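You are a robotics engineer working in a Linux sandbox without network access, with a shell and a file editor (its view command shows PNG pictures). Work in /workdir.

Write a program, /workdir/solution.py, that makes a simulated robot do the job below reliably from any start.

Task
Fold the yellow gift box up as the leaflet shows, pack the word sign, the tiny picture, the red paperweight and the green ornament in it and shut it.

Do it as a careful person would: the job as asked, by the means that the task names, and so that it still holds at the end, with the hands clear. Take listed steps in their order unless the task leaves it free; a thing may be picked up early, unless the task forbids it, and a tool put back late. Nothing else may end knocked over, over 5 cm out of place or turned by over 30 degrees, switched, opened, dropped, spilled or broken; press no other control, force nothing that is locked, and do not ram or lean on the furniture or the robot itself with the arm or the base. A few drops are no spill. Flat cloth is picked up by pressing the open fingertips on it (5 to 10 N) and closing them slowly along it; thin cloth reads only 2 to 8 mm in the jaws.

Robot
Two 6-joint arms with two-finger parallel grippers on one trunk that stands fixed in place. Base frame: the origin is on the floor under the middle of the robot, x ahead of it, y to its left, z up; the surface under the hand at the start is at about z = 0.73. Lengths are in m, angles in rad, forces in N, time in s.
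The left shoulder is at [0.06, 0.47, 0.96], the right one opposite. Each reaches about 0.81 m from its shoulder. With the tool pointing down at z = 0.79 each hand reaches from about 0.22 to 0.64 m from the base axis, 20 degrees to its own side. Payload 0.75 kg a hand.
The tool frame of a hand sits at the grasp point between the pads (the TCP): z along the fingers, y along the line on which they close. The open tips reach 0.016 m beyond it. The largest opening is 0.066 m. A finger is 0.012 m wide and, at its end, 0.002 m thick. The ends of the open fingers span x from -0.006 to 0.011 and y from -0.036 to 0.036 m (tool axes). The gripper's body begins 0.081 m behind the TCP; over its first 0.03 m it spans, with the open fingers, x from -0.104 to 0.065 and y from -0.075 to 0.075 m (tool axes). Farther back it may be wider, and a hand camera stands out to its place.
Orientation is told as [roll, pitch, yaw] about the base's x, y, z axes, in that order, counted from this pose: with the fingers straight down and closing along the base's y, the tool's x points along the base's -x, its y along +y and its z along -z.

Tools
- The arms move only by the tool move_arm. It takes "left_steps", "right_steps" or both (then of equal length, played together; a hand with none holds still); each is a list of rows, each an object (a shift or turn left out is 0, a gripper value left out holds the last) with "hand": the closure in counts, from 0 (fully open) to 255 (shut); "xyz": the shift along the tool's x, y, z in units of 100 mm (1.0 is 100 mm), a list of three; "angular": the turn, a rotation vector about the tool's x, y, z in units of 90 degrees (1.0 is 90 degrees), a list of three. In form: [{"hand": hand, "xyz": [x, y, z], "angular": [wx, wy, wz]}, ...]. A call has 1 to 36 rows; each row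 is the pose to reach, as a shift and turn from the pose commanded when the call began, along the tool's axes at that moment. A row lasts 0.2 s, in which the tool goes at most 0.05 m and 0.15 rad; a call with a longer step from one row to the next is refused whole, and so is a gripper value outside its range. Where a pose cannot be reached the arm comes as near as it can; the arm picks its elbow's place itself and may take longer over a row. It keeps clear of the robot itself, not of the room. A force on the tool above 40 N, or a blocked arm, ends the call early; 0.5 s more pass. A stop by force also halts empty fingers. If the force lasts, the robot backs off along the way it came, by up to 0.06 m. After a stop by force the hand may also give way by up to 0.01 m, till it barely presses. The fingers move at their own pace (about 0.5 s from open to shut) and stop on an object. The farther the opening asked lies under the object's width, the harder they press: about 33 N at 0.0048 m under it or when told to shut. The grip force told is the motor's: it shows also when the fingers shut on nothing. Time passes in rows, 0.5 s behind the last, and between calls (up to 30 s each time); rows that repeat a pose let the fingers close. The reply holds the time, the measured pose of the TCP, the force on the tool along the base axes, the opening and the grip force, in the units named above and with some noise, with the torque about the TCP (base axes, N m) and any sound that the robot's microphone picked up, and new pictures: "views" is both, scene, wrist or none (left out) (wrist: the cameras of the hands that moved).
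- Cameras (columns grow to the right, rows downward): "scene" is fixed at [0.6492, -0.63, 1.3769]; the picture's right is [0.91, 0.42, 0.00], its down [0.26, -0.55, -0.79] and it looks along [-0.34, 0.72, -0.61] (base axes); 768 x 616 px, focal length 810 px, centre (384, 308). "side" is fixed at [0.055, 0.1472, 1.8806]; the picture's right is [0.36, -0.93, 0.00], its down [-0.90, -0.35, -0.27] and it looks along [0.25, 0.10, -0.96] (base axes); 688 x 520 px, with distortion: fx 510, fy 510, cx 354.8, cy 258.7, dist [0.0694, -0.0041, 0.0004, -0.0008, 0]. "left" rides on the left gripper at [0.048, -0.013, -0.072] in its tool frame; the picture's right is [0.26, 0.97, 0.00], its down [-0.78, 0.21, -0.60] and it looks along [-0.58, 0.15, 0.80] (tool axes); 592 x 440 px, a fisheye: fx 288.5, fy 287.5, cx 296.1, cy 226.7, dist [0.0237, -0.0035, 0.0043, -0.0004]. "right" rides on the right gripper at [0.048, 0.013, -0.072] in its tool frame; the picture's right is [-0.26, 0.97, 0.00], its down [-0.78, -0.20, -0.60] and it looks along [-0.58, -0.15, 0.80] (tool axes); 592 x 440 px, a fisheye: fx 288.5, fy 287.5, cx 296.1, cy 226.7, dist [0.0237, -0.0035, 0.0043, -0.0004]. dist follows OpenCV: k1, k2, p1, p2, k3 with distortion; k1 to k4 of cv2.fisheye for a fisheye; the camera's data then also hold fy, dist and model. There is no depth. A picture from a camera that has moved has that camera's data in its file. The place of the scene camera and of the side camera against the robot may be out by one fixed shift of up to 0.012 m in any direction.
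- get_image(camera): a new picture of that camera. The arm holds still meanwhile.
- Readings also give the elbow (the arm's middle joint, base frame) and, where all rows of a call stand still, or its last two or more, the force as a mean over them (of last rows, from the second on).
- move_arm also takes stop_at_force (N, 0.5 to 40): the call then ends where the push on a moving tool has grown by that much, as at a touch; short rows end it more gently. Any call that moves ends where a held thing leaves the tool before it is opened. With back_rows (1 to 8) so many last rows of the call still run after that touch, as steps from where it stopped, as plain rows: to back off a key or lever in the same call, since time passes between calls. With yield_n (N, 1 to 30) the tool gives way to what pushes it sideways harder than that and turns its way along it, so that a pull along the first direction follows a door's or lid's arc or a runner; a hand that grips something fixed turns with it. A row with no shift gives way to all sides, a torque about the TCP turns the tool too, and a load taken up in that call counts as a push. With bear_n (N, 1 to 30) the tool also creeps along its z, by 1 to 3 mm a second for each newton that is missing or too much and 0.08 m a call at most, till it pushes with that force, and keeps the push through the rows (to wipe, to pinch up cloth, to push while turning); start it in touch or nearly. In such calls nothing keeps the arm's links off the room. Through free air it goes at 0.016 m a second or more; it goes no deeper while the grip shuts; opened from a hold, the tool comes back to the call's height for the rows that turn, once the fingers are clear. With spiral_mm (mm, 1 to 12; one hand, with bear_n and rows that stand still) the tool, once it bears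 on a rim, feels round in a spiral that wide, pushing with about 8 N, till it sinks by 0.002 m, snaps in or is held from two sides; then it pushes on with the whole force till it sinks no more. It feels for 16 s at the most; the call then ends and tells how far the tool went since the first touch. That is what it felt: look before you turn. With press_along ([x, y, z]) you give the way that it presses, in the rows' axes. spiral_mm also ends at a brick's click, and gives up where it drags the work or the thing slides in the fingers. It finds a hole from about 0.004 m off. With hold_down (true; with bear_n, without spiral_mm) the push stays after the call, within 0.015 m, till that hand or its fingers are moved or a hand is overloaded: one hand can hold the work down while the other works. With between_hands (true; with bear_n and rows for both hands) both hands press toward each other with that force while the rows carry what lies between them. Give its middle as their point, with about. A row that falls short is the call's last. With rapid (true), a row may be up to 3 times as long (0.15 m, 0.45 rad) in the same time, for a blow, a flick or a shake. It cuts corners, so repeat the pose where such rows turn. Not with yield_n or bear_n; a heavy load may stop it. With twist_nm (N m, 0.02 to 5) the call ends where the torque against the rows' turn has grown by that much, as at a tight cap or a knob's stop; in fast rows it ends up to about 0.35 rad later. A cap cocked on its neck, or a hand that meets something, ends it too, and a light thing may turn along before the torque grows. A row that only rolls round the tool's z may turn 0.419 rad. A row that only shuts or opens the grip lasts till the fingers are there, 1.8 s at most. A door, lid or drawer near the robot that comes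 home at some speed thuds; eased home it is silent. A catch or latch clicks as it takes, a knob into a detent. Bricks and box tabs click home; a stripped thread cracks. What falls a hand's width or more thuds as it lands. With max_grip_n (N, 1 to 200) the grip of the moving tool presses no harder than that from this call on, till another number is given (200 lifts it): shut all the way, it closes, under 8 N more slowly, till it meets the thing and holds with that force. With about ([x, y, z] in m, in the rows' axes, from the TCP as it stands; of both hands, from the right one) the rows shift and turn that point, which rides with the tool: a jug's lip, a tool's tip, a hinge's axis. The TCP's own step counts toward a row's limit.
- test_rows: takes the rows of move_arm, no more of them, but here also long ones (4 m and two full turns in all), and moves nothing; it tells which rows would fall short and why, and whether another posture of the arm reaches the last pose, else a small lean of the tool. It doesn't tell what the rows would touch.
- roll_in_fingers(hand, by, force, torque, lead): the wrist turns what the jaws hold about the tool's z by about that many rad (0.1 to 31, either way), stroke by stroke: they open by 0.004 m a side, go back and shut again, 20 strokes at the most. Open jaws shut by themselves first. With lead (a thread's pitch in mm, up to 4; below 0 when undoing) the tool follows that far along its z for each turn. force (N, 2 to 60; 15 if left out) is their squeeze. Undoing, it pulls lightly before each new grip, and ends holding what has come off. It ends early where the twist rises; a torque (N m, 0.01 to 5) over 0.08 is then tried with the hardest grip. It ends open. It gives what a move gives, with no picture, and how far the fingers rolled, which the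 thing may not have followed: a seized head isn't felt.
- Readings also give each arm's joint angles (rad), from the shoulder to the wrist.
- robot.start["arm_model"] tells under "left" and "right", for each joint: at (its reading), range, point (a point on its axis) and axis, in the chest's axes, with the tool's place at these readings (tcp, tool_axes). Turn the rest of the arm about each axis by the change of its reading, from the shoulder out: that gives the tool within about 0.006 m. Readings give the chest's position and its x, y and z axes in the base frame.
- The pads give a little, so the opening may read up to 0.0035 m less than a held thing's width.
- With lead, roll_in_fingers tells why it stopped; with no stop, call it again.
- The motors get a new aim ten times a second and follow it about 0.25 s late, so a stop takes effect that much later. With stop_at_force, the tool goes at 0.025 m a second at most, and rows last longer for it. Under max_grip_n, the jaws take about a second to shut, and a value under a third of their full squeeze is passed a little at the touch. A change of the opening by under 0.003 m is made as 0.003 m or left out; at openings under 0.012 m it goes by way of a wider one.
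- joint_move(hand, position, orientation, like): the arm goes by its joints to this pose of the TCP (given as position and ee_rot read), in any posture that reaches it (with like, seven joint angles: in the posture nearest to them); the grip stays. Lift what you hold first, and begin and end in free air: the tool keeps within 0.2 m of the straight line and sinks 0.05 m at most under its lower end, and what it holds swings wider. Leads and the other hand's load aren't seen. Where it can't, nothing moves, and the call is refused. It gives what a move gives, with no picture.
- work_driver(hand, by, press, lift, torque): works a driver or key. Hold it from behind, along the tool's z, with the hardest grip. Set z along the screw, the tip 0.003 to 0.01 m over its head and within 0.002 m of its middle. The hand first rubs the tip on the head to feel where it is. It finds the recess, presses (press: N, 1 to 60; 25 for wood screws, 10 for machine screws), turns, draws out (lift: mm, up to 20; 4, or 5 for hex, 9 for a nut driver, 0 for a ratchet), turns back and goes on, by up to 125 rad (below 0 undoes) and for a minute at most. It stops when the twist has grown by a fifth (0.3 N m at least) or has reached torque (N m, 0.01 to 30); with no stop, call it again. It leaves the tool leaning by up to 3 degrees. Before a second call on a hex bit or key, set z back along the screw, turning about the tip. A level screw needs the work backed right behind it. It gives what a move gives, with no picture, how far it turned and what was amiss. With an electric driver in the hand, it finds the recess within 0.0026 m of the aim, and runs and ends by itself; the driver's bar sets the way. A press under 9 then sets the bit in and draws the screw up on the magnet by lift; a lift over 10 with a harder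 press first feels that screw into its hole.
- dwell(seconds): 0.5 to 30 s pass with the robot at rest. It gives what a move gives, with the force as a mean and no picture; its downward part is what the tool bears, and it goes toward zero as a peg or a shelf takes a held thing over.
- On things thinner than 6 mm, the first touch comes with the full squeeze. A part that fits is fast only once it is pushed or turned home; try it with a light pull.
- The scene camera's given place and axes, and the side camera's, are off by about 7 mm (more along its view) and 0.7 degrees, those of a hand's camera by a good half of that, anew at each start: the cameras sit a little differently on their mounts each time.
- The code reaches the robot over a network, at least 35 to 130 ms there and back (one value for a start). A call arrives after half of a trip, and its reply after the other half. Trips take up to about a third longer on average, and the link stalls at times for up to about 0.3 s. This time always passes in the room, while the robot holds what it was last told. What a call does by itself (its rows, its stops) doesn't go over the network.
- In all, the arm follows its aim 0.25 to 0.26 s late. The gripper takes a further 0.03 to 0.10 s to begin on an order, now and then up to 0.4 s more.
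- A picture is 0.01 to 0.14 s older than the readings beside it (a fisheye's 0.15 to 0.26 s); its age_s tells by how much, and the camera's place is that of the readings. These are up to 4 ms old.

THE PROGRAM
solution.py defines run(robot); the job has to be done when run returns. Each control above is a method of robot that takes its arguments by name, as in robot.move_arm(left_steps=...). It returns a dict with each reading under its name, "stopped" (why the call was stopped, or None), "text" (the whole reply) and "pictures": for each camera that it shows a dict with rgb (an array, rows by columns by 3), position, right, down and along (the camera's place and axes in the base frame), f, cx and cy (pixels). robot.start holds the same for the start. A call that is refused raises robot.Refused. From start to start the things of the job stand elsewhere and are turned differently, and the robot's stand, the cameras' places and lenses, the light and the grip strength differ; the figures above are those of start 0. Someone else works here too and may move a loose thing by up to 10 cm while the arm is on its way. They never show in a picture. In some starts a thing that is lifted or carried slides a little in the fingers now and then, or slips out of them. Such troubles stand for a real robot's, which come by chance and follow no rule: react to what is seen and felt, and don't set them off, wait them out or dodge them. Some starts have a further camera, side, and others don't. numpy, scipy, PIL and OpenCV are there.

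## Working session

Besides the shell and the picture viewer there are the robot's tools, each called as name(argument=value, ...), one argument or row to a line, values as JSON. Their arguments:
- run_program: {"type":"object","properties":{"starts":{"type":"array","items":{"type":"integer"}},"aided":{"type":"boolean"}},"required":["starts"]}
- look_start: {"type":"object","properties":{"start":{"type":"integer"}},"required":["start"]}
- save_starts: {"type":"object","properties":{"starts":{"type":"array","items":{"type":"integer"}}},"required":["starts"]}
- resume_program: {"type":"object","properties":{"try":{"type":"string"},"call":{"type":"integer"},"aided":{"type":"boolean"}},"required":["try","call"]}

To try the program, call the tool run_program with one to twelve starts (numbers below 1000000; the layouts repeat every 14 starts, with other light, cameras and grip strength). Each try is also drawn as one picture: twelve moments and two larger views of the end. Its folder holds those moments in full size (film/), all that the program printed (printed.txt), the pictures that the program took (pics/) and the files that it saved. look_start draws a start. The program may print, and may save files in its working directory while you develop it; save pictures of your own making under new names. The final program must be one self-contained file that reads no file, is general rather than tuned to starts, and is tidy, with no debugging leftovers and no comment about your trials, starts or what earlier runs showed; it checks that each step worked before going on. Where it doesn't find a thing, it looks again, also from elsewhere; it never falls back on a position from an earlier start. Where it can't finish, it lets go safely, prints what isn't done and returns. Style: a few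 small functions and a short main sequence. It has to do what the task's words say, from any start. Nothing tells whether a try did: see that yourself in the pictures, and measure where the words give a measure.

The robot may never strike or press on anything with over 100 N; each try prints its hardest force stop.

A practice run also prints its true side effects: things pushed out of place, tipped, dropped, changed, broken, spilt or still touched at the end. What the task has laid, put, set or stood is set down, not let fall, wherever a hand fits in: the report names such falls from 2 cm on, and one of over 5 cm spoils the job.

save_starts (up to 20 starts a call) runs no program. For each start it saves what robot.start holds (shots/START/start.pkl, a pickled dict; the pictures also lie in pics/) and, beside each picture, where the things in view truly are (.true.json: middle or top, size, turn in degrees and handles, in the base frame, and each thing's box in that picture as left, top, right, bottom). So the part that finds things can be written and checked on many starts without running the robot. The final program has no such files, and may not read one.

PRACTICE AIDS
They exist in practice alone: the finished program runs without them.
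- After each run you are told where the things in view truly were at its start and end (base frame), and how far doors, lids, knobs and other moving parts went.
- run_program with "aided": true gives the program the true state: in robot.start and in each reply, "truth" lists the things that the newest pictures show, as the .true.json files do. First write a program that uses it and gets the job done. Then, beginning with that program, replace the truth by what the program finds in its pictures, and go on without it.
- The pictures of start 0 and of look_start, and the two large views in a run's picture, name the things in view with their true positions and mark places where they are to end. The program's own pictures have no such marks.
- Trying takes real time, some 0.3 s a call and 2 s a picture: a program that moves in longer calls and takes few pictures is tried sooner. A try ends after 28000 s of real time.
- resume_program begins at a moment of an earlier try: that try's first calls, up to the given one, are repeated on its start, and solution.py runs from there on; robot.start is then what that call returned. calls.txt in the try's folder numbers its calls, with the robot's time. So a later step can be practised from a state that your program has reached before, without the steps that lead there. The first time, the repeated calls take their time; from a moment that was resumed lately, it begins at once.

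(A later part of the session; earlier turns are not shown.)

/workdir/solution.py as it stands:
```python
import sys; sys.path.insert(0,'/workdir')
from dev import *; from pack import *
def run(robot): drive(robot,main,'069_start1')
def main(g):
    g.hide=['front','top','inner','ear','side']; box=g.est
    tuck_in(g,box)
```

View /workdir/pics/m.png

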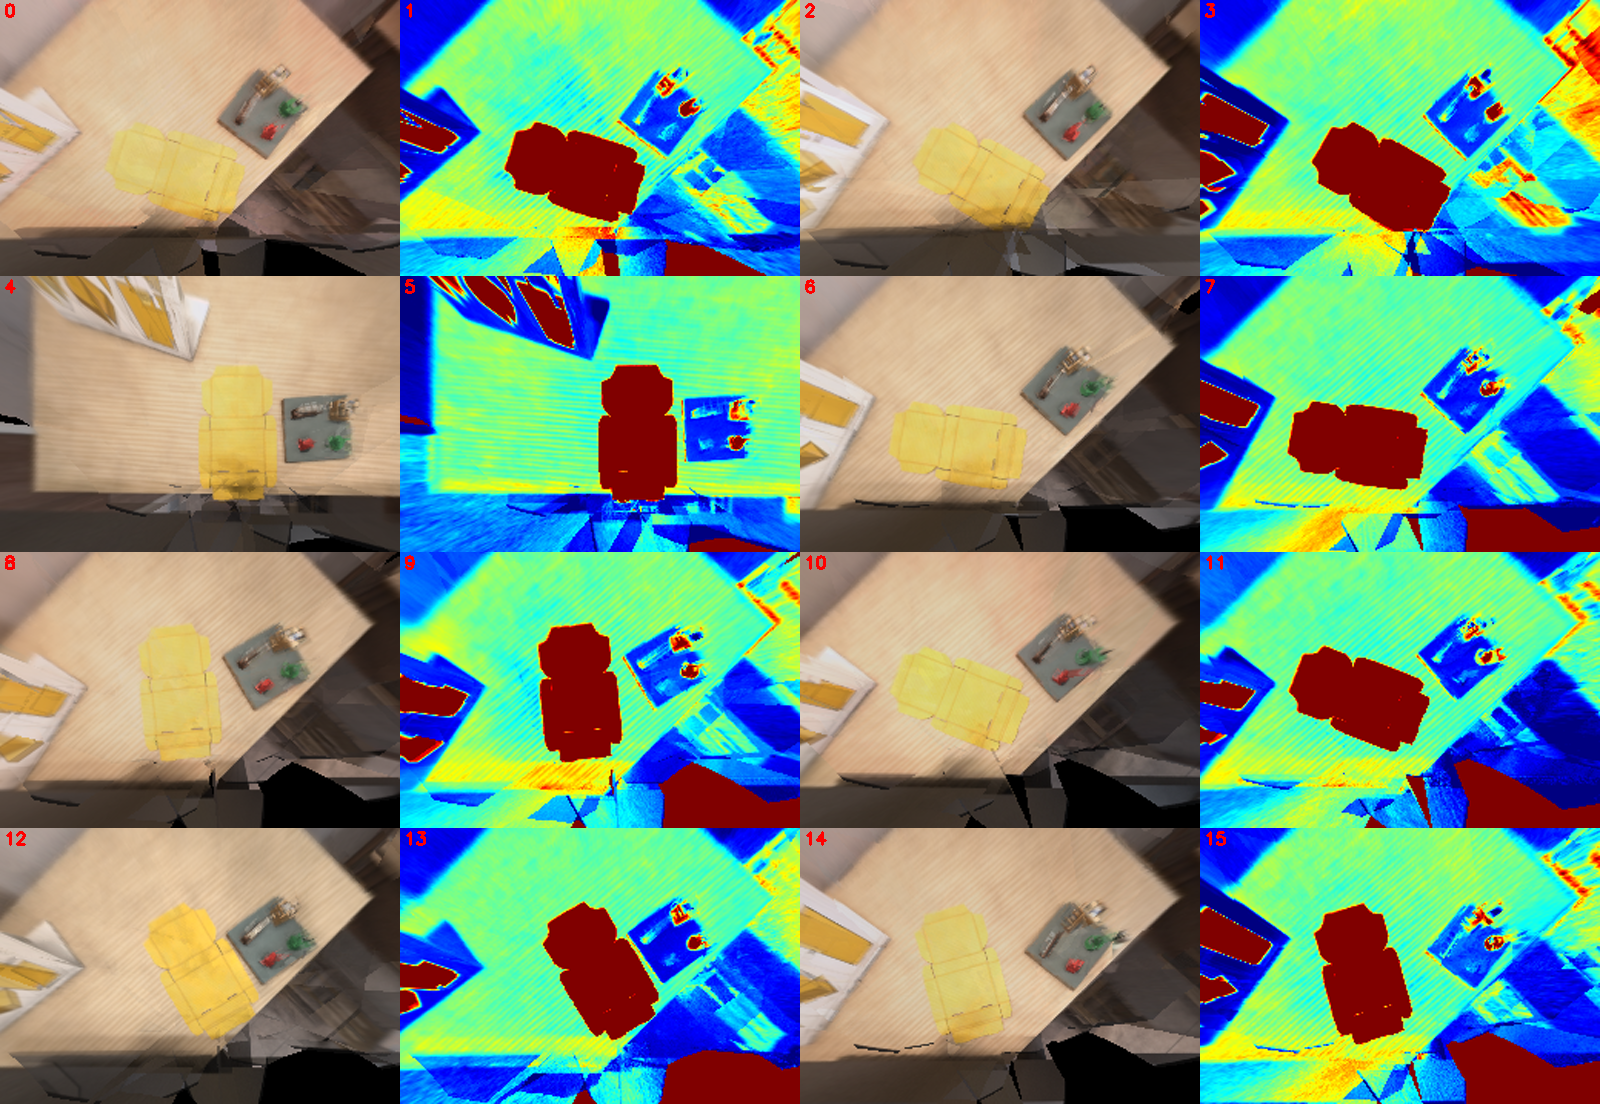

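```bash
cd /workdir && for r in 043 044 047 048; do echo "--- $r"; cut -c1-330 runs/${r}_start1/printed.txt | head -60; done; cat runs/047_start1/solution.py; cat runs/048_start1/solution.py; cat runs/044_start1/solution.py; cat runs/043_start1/solution.py
```

```text
--- 043
restored 94 238.2 238.2 carried
  plan 15 left (20, 40, 1) hold ((-25, -20), 40, 0, 90)
  holder [-6.6  0.4 25.5]
  down r1.8 z-1.4 a-2 o65 F[-3. -9.];  seat r-3.0 z-0.2 a-0 o41 F[ 2. -1.];  up r-0.2 z5.2 a8 o39 F[17.  8.];  up r-1.1 z9.2 a14 o39 F[18.  7.];  up r-1.8 z13.3 a20 o39 F[15.  6.];  up r-1.7 z17.3 a27 o39 F[14.  5.];  up r-1.5 z22.3 a35 o39 F[19.  4.];-> LS=79 RBE=1 RS=11 [0.311, 0.159, 0.731] -21.0 tilt 0
  held 35 [-4.4 -0.  -0. ]
  folded [ 1.5 -1.7  4.1] LS=79 RBE=-72 RFE=-73 RS=159 -> LS=79 RBE=-41 RFE=-41 RS=95 [0.311, 0.159, 0.731] -20.0 tilt 0
  seen 0.3158 0.1659 -19.6 {('side', 1): 99} (200 0.88) true [0.311, 0.159, 0.731] -20.0 tilt 0 LS=79 RBE=-41 RFE=-41 RS=95
== sides at 362.7 s
--- 044
restored 131 362.7 362.8 sides
  seen 0.3735 0.1125 -25.0 {} (236 0.69) true [0.368, 0.104, 0.732] -26.0 tilt 0 LS=79 RBE=-41 RFE=-41 RS=95
  plan 27 right (0, 30, 0) hold ((0, np.float64(20.0)), 25, -35, 45)
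   LS=79 RBE=-41 RFE=26 RS=93    LS=79 RBE=-41 RFE=138 RS=90 -> LS=79 RBE=-41 RFE=82 RS=88 [0.368, 0.104, 0.731] -26.0 tilt 0
  seen 0.3755 0.1114 -24.9 {('front ear', 1): 85} (275 0.88) true [0.369, 0.103, 0.731] -26.0 tilt 0 LS=79 RBE=-41 RFE=82 RS=88
  plan 27 left (0, 30, 0) hold ((-35, np.float64(-20.0)), 25, 0, 0)
   LS=79 RBE=22 RFE=82 RS=92    LS=79 RBE=143 RFE=82 RS=90 -> LS=79 RBE=85 RFE=82 RS=89 [0.37, 0.104, 0.731] -26.0 tilt 0
  seen 0.3764 0.1133 -25.1 {('back ear', 1): 80} (280 0.90) true [0.37, 0.104, 0.731] -26.0 tilt 0 LS=79 RBE=85 RFE=82 RS=89
  plan 28 left (0, 40, 0) hold ((0, np.float64(-20.0)), 25, 0, 45)
   LBE=48 LS=88 RBE=85 RFE=82 RS=89    LBE=128 LS=75 RBE=85 RFE=82 RS=89 -> LBE=76 LS=75 RBE=85 RFE=82 RS=89 [0.371, 0.105, 0.731] -26.0 tilt 0
  seen 0.3758 0.1155 -25.5 {('back ear', -1): 80} (244 0.78) true [0.371, 0.106, 0.731] -26.0 tilt 0 LBE=76 LS=75 RBE=85 RFE=82 RS=89
  seen 0.3899 0.1461 -8.9 {} (273 0.90) true [0.385, 0.137, 0.731] -10.0 tilt 0 LBE=76 LS=79 RBE=84 RFE=82 RS=89
  plan 21 right (20, 40, 0) hold ((0, np.float64(20.0)), 25, -35, 0)
   LBE=76 LFE=45 LS=88 RBE=84 RFE=82 RS=89    LBE=76 LFE=138 LS=76 RBE=84 RFE=82 RS=89 -> LBE=76 LFE=82 LS=76 RBE=84 RFE=82 RS=89 [0.385, 0.136, 0.731] -10.0 tilt 0
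  seen 0.3898 0.1452 -9.3 {('front ear', -1): 84} (238 0.79) true [0.386, 0.136, 0.731] -10.0 tilt 0 LBE=76 LFE=82 LS=76 RBE=84 RFE=82 RS=89
  seen 0.3722 0.1143 -25.3 {} (287 0.88) true [0.366, 0.106, 0.732] -26.0 tilt 0 LBE=76 LFE=82 LS=79 RBE=84 RFE=82 RS=89
== ears at 689.9 s
  plan 8 right (-30, -1, 0, 20) hold (('side', -1), (-104, 20), 0, 1, -35)
  grip 2.0
BW=2 LFE=81 LS=85 LID=2 RFE=81 RS=89 [0.369, 0.109, 0.752] -27.0 tilt 7 [-85.641  27.023  42.588] [ -29.544 -143.549    5.326]
FW=92 IW=1 LFE=113 LS=88 LID=2 RFE=113 RS=86 WT=1 [0.373, 0.11, 0.731] -24.0 tilt 0 [-27.709 -66.881  37.712] [-83.519  24.076  19.63 ]
FW=53 IW=1 LFE=86 LS=88 LID=2 RFE=84 RS=86 WT=1 [0.373, 0.109, 0.731] -25.0 tilt 0
  59 FW=64 IW=1 LFE=87 LS=88 LID=2 RFE=86 RS=86 WT=1 [-1. -1. -1.] [-83.  24.  20.]
  59 FW=82 IW=2 LFE=89 LS=88 LID=2 RFE=88 RS=86 WT=3 [-1. -0.  0.] [-83.  24.  20.]
  59 FW=91 IW=12 LFE=90 LS=88 LID=2 RFE=90 RS=86 WT=16 [-2. -0.  1.] [-83.  24.  20.]
  60 FW=91 IW=13 LFE=90 LS=88 LID=2 RFE=91 RS=87 WT=56 [-2.  1.  1.] [-83.  24.  20.]
  56 FW=90 IW=12 LFE=90 LS=89 LID=2 RFE=90 RS=89 WT=91 [-2. -0. -2.] [-83.  24.  20.]
  38 FW=88 IW=28 LFE=90 LS=90 LID=2 RFE=90 RS=90 WT=98 [-2.  1.  2.] [-82.  24.  20.]
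   >> 764s stopped in row 3 (right hand): the held thing left the tool; the commanded pose is now the measured one
  22 FW=88 IW=52 LFE=89 LS=90 LID=2 RFE=89 RS=90 WT=97 [-3.  3.  4.] [-83.  22.  19.]
  17 BW=1 FW=88 IW=60 LFE=89 LS=90 LID=2 RFE=89 RS=90 WT=97 [-5.  5.  4.] [-84.  21.  20.]
  17.1 BW=1 FW=88 IW=60 LFE=89 LS=90 LID=2 RFE=89 RS=90 WT=97
   !! hands within 10 mm at 773s
-> FW=53 IW=33 LFE=85 LS=88 LID=2 RFE=87 RS=90 WT=56 [0.369, 0.104, 0.731] -27.0 tilt 0
  seen 0.3756 0.1127 -25.7 {} (226 0.73) true [0.369, 0.104, 0.731] -27.0 tilt 0 FW=53 IW=33 LFE=82 LS=79 RFE=87 RS=90 WT=56
== front at 802.6 s
--- 047
restored 288 770.4 770.4 None
  plan 8 right (-30, -1, 0, 20) hold (('side', -1), (-104, 20), 0, 1, -35)
open 35.7 FW=86 IW=52 WT=81 [-34. -58.  23.] [0.355, 0.072, 0.731] -26.0 tilt 0
   !! hands within 12 mm at 774s
deep 36.0 FW=87 IW=64 WT=84 [-33. -58.  10.] [0.355, 0.072, 0.732] -26.0 tilt 0
shut 8.4 FW=90 IW=110 WT=70 [-32. -63.   9.] [0.355, 0.075, 0.732] -25.0 tilt 0
tilt 12 11.9 FW=90 IW=109 WT=68 [-35. -66.   9.] [0.351, 0.072, 0.732] -26.0 tilt 0
   >> 781s heard: click, click
tilt -2 8.4 BW=1 FW=91 IW=100 WT=81 [-35. -67.  10.] [0.352, 0.072, 0.734] -26.0 tilt 1
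tilt 12 11.9 FW=89 IW=100 WT=79 [-36. -67.   8.] [0.35, 0.071, 0.732] -26.0 tilt 0
tilt -2 8.4 BW=1 FW=91 IW=101 WT=80 [-35. -66.  10.] [0.351, 0.073, 0.734] -25.0 tilt 2
tilt 12 11.6 FW=89 IW=100 WT=78 [-37. -67.   7.] [0.349, 0.071, 0.732] -26.0 tilt 0
tilt 0 8.4 BW=1 FW=90 IW=101 WT=79 [-36. -66.  10.] [0.351, 0.073, 0.734] -26.0 tilt 2
open 36.2 FW=89 IW=100 WT=79 [-32. -69.  11.] [0.349, 0.072, 0.732] -27.0 tilt 1
off 36.2 FW=89 IW=100 WT=79 [-32. -70.  73.] [0.349, 0.072, 0.732] -27.0 tilt 1
--- 048
restored 312 792.5 792.6 None
  seen 0.3571 0.0778 -25.7 {} (219 0.73) true [0.349, 0.072, 0.732] -27.0 tilt 0 FW=89 IW=100 WT=79
== latched at 824.6 s
  plan 24 left (-70, 45, 0) hold ('front', (30, -92), 0, 1, 0)
  grip 8.4
FW=90 IW=102 WT=79 [0.344, 0.068, 0.753] -26.0 tilt 17
BW=5 FW=90 IW=101 LLW=2 LID=47 WT=79 [0.348, 0.071, 0.731] -27.0 tilt 0
-> BW=5 FW=90 IW=101 LLW=1 LID=47 WT=79 [0.348, 0.072, 0.731] -26.0 tilt 0
  seen 0.3568 0.0785 -24.0 {'back': 21, 'lid': 19} (143 0.54) true [0.348, 0.072, 0.731] -26.0 tilt 0 BW=5 FW=89 IW=100 LLW=1 LID=47 WT=79
== lid at 904.3 s
import sys; sys.path.insert(0,'/workdir')
from dev import *; from ops import *
def run(robot): drive(robot,main,'044_start1')
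def main(g):
    box=g.est; g.hide=['ear','side']; arm, (push, point, roll, (x,flip,_,_)), other, T, _ = plan_front(g, box)
    S=pose((-.015,-.035,0)); T=S@T; A=arm.pose; O=other.pose
    g.play({a:a.orders([blend(B,S@B,t) for t in np.linspace(0,1,8)]) for a,B in ((arm,A),(other,O))}); box=Box(box.x-.015,box.y-.035,box.yaw,box.angles)
    P=lambda z,t,y=-63: box.tool((x,y,z),lean(Y,t,X*flip))
    def st(t): g.see(arm.name); print(t,'%.1f'%arm.opening,g.angles(),box.place(arm).round(0),g.info())
    work(g,arm,[P(16,0,-60)]*3,[Z*0]*3,TIP,other,T,grips=[counts(36)]); st('open')
    work(g,arm,[P(z,0,-58) for z in (13,10,8,8)],[-Z*4]*4,TIP,other,T,grips=[counts(36)]); st('deep')
    work(g,arm,[P(8,0,y) for y in (-59,-61,-62,-62)],[Z*0]*4,TIP,other,T,grips=[255]); st('shut')
    for t in (12,-2,12,-2,12,0):
        work(g,arm,[P(8,t,-65)]*3,[Z*0]*3,TIP,other,T,grips=[255]); st('tilt %d'%t)
    work(g,arm,[P(9,0,-67)]*3,[Z*0]*3,TIP,other,T,grips=[counts(36)]); st('open'); rise(g,arm,60); st('off')
import sys; sys.path.insert(0,'/workdir')
from dev import *; from ops import *
def run(robot): drive(robot,main,'047_start1')
def main(g):
    g.hide=['ear','side']
    unclamp(g,g.left); park(g,g.left); park(g,g.right)
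    A={('side',-1):89,('side',1):89,'front':90,'top':90,'inner':90}; A.update({(n,s):85 for n in ('front ear','back ear') for s in (-1,1)})
    box=locate(g,Box(.356,.080,np.radians(-26),A)); park(g,g.left); g.mark('latched')
    raise_lid(g,box); box.angles.update(back=50,lid=15); box=locate(g,box,['back','lid'],p=(0,60,0)); park(g,g.left); g.see(); g.mark('lid')
import sys; sys.path.insert(0,'/workdir')
from dev import *; from ops import *
def run(robot): drive(robot,main,'043_start1')
def main(g):
    box=g.est; box.angles.update({('side',1):93,('front ear',1):-41,('back ear',1):-41}); spots=[(-105,0),(-105,30),(-105,-30)]
    box=carry(g,g.left,box,Frame(.37,.115,np.radians(-25)),('side',-1),spots); box=locate(g,box)
    for name in (('front ear',1),('back ear',1),('back ear',-1),('front ear',-1)):
        if name==('front ear',-1): box=carry(g,g.left,box,Frame(.39,.15,np.radians(-8)),('side',-1),spots); box=locate(g,box)
        fold_ear(g,box,name); box.angles[name]=80; box=locate(g,box,[name])
    box=carry(g,g.left,box,Frame(.37,.115,np.radians(-25)),('side',-1),spots); box=locate(g,box); g.est=box; g.mark('ears'); g.hide=['back ear']
    fold_front(g,box)
    box.angles.update(front=90,top=90,inner=90); box=locate(g,box); g.mark('front')
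import sys; sys.path.insert(0,'/workdir')
from dev import *; from ops import *
def run(robot): drive(robot,main,'032_start1')
def main(g):
    box=g.est
    s=1; raise_flap(g,box,('side',s),[(10,30),(20,40)],[(0,-10),(-25*s,-10),(0,-20),(-25*s,-20)],side_path)
    box.angles['side',s]=80; box=locate(g,box,[('side',s)]); g.mark('sides')
```

```bash
cd /workdir && for r in 051 054 056 058; do echo "--- $r"; tail -n +3 runs/${r}_start1/solution.py; cut -c1-250 runs/${r}_start1/printed.txt | head -24; done
```

```text
--- 051
def run(robot): drive(robot,main,'050_start1')
def main(g):
    g.hide=['front','top','inner']; box=g.est
    for s in (-1,):
        iron(g,box,('back ear',s),[(0,-20),(-35*s,-20),(0,-40),(30,-40)],2.5)
    box=locate(g,box); park(g,g.left); g.mark('ears3')
    raise_lid(g,box); g.see(); tell(g,box); box=locate(g,box); park(g,g.left); g.mark('lid')
    for s in (-1,1): turn_flap(g,box,('wing',s),155,(35,45,25))
    g.see(); g.mark('wings')
restored 378 977.8 977.8 moved
  plan 10 left (30, -1) hold ((0, -20), 40, 0, 90)
LBE=142 LS=92 RBE=95 RS=92 [0.32, 0.129, 0.731] -20.0 tilt 0 31.0
LBE=156 LS=92 RBE=95 RS=92 [0.322, 0.129, 0.731] -20.0 tilt 0 19.7
-> LBE=92 LS=90 RBE=95 RS=92 [0.322, 0.129, 0.731] -20.0 tilt 0
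  seen 0.3292 0.1322 -18.2 {} (208 0.72) true [0.321, 0.127, 0.732] -20.0 tilt 0 LBE=92 LS=90 RBE=95 RS=92
== ears3 at 1040.8 s
  plan 15 left (-70, 35, 0) hold ('front', (30, -92), 0, 1, -20)
  grip 8.7
LBE=92 LS=90 RBE=95 RS=92 [0.32, 0.122, 0.753] -19.0 tilt 16
LBE=94 LLW=2 LS=90 LID=26 LF=1 RBE=95 RS=92 [0.322, 0.127, 0.734] -20.0 tilt 2
-> BW=47 LBE=92 LLW=2 LS=90 LID=12 LF=1 RBE=95 RS=92 [0.322, 0.127, 0.732] -20.0 tilt 0
  seen 0.3293 0.1321 -17.7 {} (111 0.44) true [0.322, 0.127, 0.731] -20.0 tilt 0 BW=47 LBE=92 LLW=2 LS=90 LID=11 LF=1 RBE=95 RS=92
== lid at 1120.8 s
  plan 18 left (25, -1, 15) hold ('front', (30, -92), 0, 1, -20)
  grip 8.7
  grip 2.0
BW=46 LBE=92 LS=90 LID=10 LF=1 RBE=95 RS=92 [0.32, 0.128, 0.732] -19.0 tilt 1
  2.0 BW=46 LBE=92 LLW=29 LS=90 LID=7 LF=1 RBE=95 RS=92 [0.321, 0.128, 0.732] -19.0 tilt 0
  2.0 BW=46 LBE=92 LLW=61 LS=90 LID=6 LF=1 RBE=95 RS=92 [0.322, 0.128, 0.732] -19.0 tilt 0
  2.0 BW=46 LBE=92 LLW=92 LS=90 LID=6 LF=1 RBE=95 RS=92 [0.322, 0.127, 0.732] -20.0 tilt 0
  2.0 BW=46 LBE=92 LLW=123 LS=90 LID=7 LF=-8 RBE=95 RS=92 [0.324, 0.127, 0.731] -21.0 tilt 0
  5.5 BW=46 LBE=92 LLW=138 LS=90 LID=-17 LF=-7 RBE=95 RS=92 [0.324, 0.126, 0.732] -21.0 tilt 1
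BW=46 LBE=92 LLW=138 LS=90 LID=-17 LF=-7 RBE=95 RS=92 [0.326, 0.125, 0.733] -21.0 tilt 1
--- 054
def run(robot): drive(robot,main,'051_start1')
def main(g):
    g.hide=['front','top','inner','ear']; box=g.est; tell(g,box); box.angles['wing',-1]=82; box=locate(g,box); park(g,g.left)
    turn_flap(g,box,('wing',1),150,(30,25,20)); g.see(); box=g.est; tell(g,box); box.angles['wing',1]=85
    g.mark('wings')
    turn_flap(g,box,'tuck',125); g.see(); box=g.est; tell(g,box); box.angles['tuck']=72; box=locate(g,box,['back','lid'],(0,120,60),height=.22); park(g,g.left); g.mark('flaps')
    shut(g,box)
restored 488 1261.1 1261.2 wings
  seen 0.3295 0.1304 -17.6 {} (580 0.76) true [0.325, 0.124, 0.731] -19.0 tilt 0 BW=45 LLW=82 LS=90 LID=-4 LF=-1 RS=92
  plan 20 left (20, 1, 0) hold ('front', (30, -92), 0, 1, -20)
  grip 8.7
  seen 0.3290 0.1284 -17.7 {'back': 42, 'lid': -3} (833 0.76) true [0.325, 0.124, 0.731] -19.0 tilt 0 BW=45 LLW=82 LS=90 LID=-4 LF=-1 RS=92
  grip 2.0
  2.6 BW=45 LLW=82 LS=89 LID=-6 LF=-12 RLW=140 RS=92 [0.326, 0.124, 0.731] -19.0 tilt 0
-> BW=45 LLW=82 LS=89 LID=-4 LF=-1 RLW=83 RS=92 [0.326, 0.124, 0.731] -19.0 tilt 0
== wings at 1346.2 s
  plan 21 left (0, -1, 30) hold ('front', (30, -92), 0, 1, -20)
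  grip 8.7
  seen 0.3285 0.1250 -17.1 {'back': 39, 'lid': 0} (903 0.76) true [0.324, 0.12, 0.731] -19.0 tilt 0 BW=42 LLW=82 LS=89 LID=-4 LF=-1 RLW=83 RS=92
  grip 2.0
  2.0 BW=13 LLW=82 LS=89 LID=-3 LF=123 RLW=83 RS=92 [0.325, 0.119, 0.731] -19.0 tilt 0
-> BW=13 LLW=82 LS=89 LID=-4 LF=73 RLW=83 RS=92 [0.324, 0.119, 0.731] -19.0 tilt 0
  seen 0.3280 0.1244 -17.3 {'back': 21, 'lid': -6} (1012 0.79) true [0.324, 0.119, 0.731] -19.0 tilt 0 BW=19 LLW=82 LS=89 LID=-4 LF=73 RLW=83 RS=92
== flaps at 1417.2 s
  plan 27 left (-35, 30, 0, 0) hold (45, 35, 1, 0)
(('side', 1), (108, -40), 0, 1, -35)
  grip 0.0
up BW=22 LLW=83 LS=90 LID=46 LF=73 RLW=80 RS=90 [0.326, 0.13, 0.734] -12.0 tilt 3 [-36.  -7. 123.] [ 78. -36.  48.]
free BW=22 LLW=82 LS=90 LID=39 LF=73 RLW=77 RS=90 [0.322, 0.104, 0.731] -11.0 tilt 0 [-34.  -8. 120.] [ 74. -86.  82.]
== half at 1463.2 s
horn BW=22 LLW=82 LS=90 LID=42 LF=73 RLW=77 RS=90 [0.32, 0.121, 0.733] 5.0 tilt 1 [-33.  -9. 120.] [ 45. -67.  32.]
--- 056
def run(robot): drive(robot,main,'054_start1')
def main(g):
    g.hide=['front','top','inner','ear']; box=g.est; g.right.grip=0
    for name,most in ((('wing',-1),157),(('wing',1),157),('tuck',172)):
        box=mash(g,box,name,most); box.angles[name]=.6*most; box.angles.update(back=10,lid=0)
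    park(g,g.left); unclamp(g,g.right); park(g,g.right); g.mark('mashed')
    box=shift(g,box,Box(.31,.09,np.radians(-38)),[('front',(x,-92)) for x in (0,30)]); g.est=box; g.mark('station')
    shut(g,box)
restored 549 1417.2 1417.2 flaps
  plan 26 left (38, 0, 90) hold ('front', (30, -92), 0, 1, -20)
  grip 8.7
  seen 0.3273 0.1225 -17.0 {'back': 17, 'lid': 0} (912 0.74) true [0.324, 0.118, 0.731] -19.0 tilt 0 BW=19 LLW=82 LS=89 LID=-4 LF=73 RLW=83 RS=92
BW=1 LLW=82 LS=89 LID=-1 LF=73 RLW=83 RS=92 [0.324, 0.118, 0.731] -18.0 tilt 0
BW=1 LLW=158 LS=89 LID=-2 LF=73 RLW=83 RS=92 [0.324, 0.118, 0.731] -19.0 tilt 0 [ 2.6  1.3 -1.8]
-> BW=1 LLW=95 LS=89 LID=-2 LF=73 RLW=83 RS=92 [0.324, 0.118, 0.731] -19.0 tilt 0
  plan 26 left (38, 30, 0) hold ('front', (30, -92), 0, 1, -20)
  seen 0.3281 0.1240 -17.5 {'back': 6, 'lid': 1} (934 0.80) true [0.324, 0.118, 0.731] -19.0 tilt 0 BW=6 LLW=95 LS=89 LID=-2 LF=73 RLW=83 RS=92
LLW=95 LS=89 LF=73 RLW=82 RS=92 [0.324, 0.118, 0.731] -19.0 tilt 0
LLW=95 LS=89 LF=73 RLW=172 RS=92 [0.324, 0.119, 0.731] -18.0 tilt 0 [-2.3  1.1 -4.4]
-> LLW=95 LS=89 LID=-2 LF=73 RLW=103 RS=92 [0.324, 0.119, 0.731] -18.0 tilt 0
  plan 26 left (38, 0, 0) hold ('front', (30, -92), 0, 1, -20)
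  seen 0.3277 0.1247 -17.3 {'back': 2, 'lid': 3} (918 0.76) true [0.324, 0.119, 0.731] -18.0 tilt 0 BW=5 LLW=95 LS=89 LID=-2 LF=73 RLW=103 RS=92
BW=5 LLW=95 LS=89 LID=-4 LF=67 RLW=103 RS=92 [0.324, 0.119, 0.731] -18.0 tilt 0
LLW=95 LS=89 LF=172 RLW=103 RS=92 [0.324, 0.119, 0.731] -18.0 tilt 0 [ 4.  -2.1  1.4]
-> LLW=95 LS=89 LID=-2 LF=103 RLW=103 RS=92 [0.324, 0.119, 0.731] -18.0 tilt 0
== mashed at 1561.2 s
  shift left ('front', (0, -92), 0, 1, 0)
  grip 8.7
== station at 1581.2 s
  plan 24 left (-40, 45, 0) hold ('front', (45, -94), 0, 1, 35)
  grip 8.7
  seen 0.3075 0.0877 -37.7 {'back': 7, 'lid': -15} (968 0.75) true [0.303, 0.083, 0.731] -39.0 tilt 0 BW=6 LLW=95 LS=89 LID=-2 LF=103 RLW=103 RS=92
--- 058
def run(robot): drive(robot,main,'056_start1')
def main(g):
    g.hide=['front','top','inner','ear','side']; box=g.est; box.angles.update({('wing',-1):95,('wing',1):103,'tuck':73,'back':5,'lid':0})
    park(g,g.left); unclamp(g,g.right); park(g,g.right); g.mark('mashed')
    box=shift(g,box,Box(.315,.08,np.radians(-42)),[('front',(x,-92)) for x in (0,30)]); g.est=box; g.mark('station')
    box=swing_lid(g,box); g.est=box; g.mark('swung'); tuck_in(g,box)
restored 577 1510.2 1510.2 None
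== mashed at 1522.1 s
  shift left ('front', (0, -92), 0, 1, 0)
  grip 8.7
== station at 1541.9 s
  plan 24 left (-40, 35, 0) hold ('front', (45, -94), 0, 1, 35)
  grip 8.7
  seen 0.3155 0.0769 -41.8 {'back': 5, 'lid': 1} (941 0.77) true [0.31, 0.071, 0.732] -43.0 tilt 0 BW=7 LLW=95 LID=-3 LF=73 RLW=103
== swung at 1586.9 s
  plan 23 right (35, 6, 20) hold (45, 30, 0)
seen 0.33703445227461226 0.0676028691284446 -39.25693713425552 88.13536592772942 0.5879561609412413 [0.319, 0.044, 0.731] -40.0 tilt 0 BW=41 LLW=95 LID=15 LF=66 RLW=130
  plan 23 right (35, 6, 20) hold (45, 30, 0)
on BW=41 LLW=95 LID=15 LF=66 RLW=130 [0.319, 0.044, 0.731] -40.0 tilt 0 [ 35. -86.  65.] [-87.  -7.  82.]
backed BW=33 LLW=95 LID=13 LF=71 RLW=103 [0.317, 0.059, 0.753] -52.0 tilt 18 [ 35. -87.  63.] [35. 79. 26.]
pushed BW=34 LLW=95 LID=13 LF=71 RLW=103 [0.337, 0.082, 0.756] -46.0 tilt 20 [ 41. -49.  59.] [28. 40. 28.]
in BW=35 LLW=95 LID=13 LF=71 RLW=103 [0.335, 0.08, 0.737] -46.0 tilt 5 [ 42. -64.  32.] [31. 59. 27.]
let go BW=36 LLW=95 LID=13 LF=69 RLW=103 [0.357, 0.09, 0.731] -43.0 tilt 0 [ 35. -68.  63.] [-176.  158.  234.]
pressed BW=36 LLW=95 LID=13 LF=69 RLW=103 [0.357, 0.09, 0.731] -43.0 tilt 0 [ 40. -50.  21.] [-177.  158.  234.]
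off BW=36 LLW=95 LID=13 LF=69 RLW=103 [0.357, 0.09, 0.731] -43.0 tilt 0 [ 40. -49.  92.] [-178.  158.  235.]
later BW=36 LLW=95 LID=13 LF=69 RLW=103 [0.357, 0.09, 0.731] -43.0 tilt 0 [ 41. -46. 101.] [-179.  158.  235.]
```

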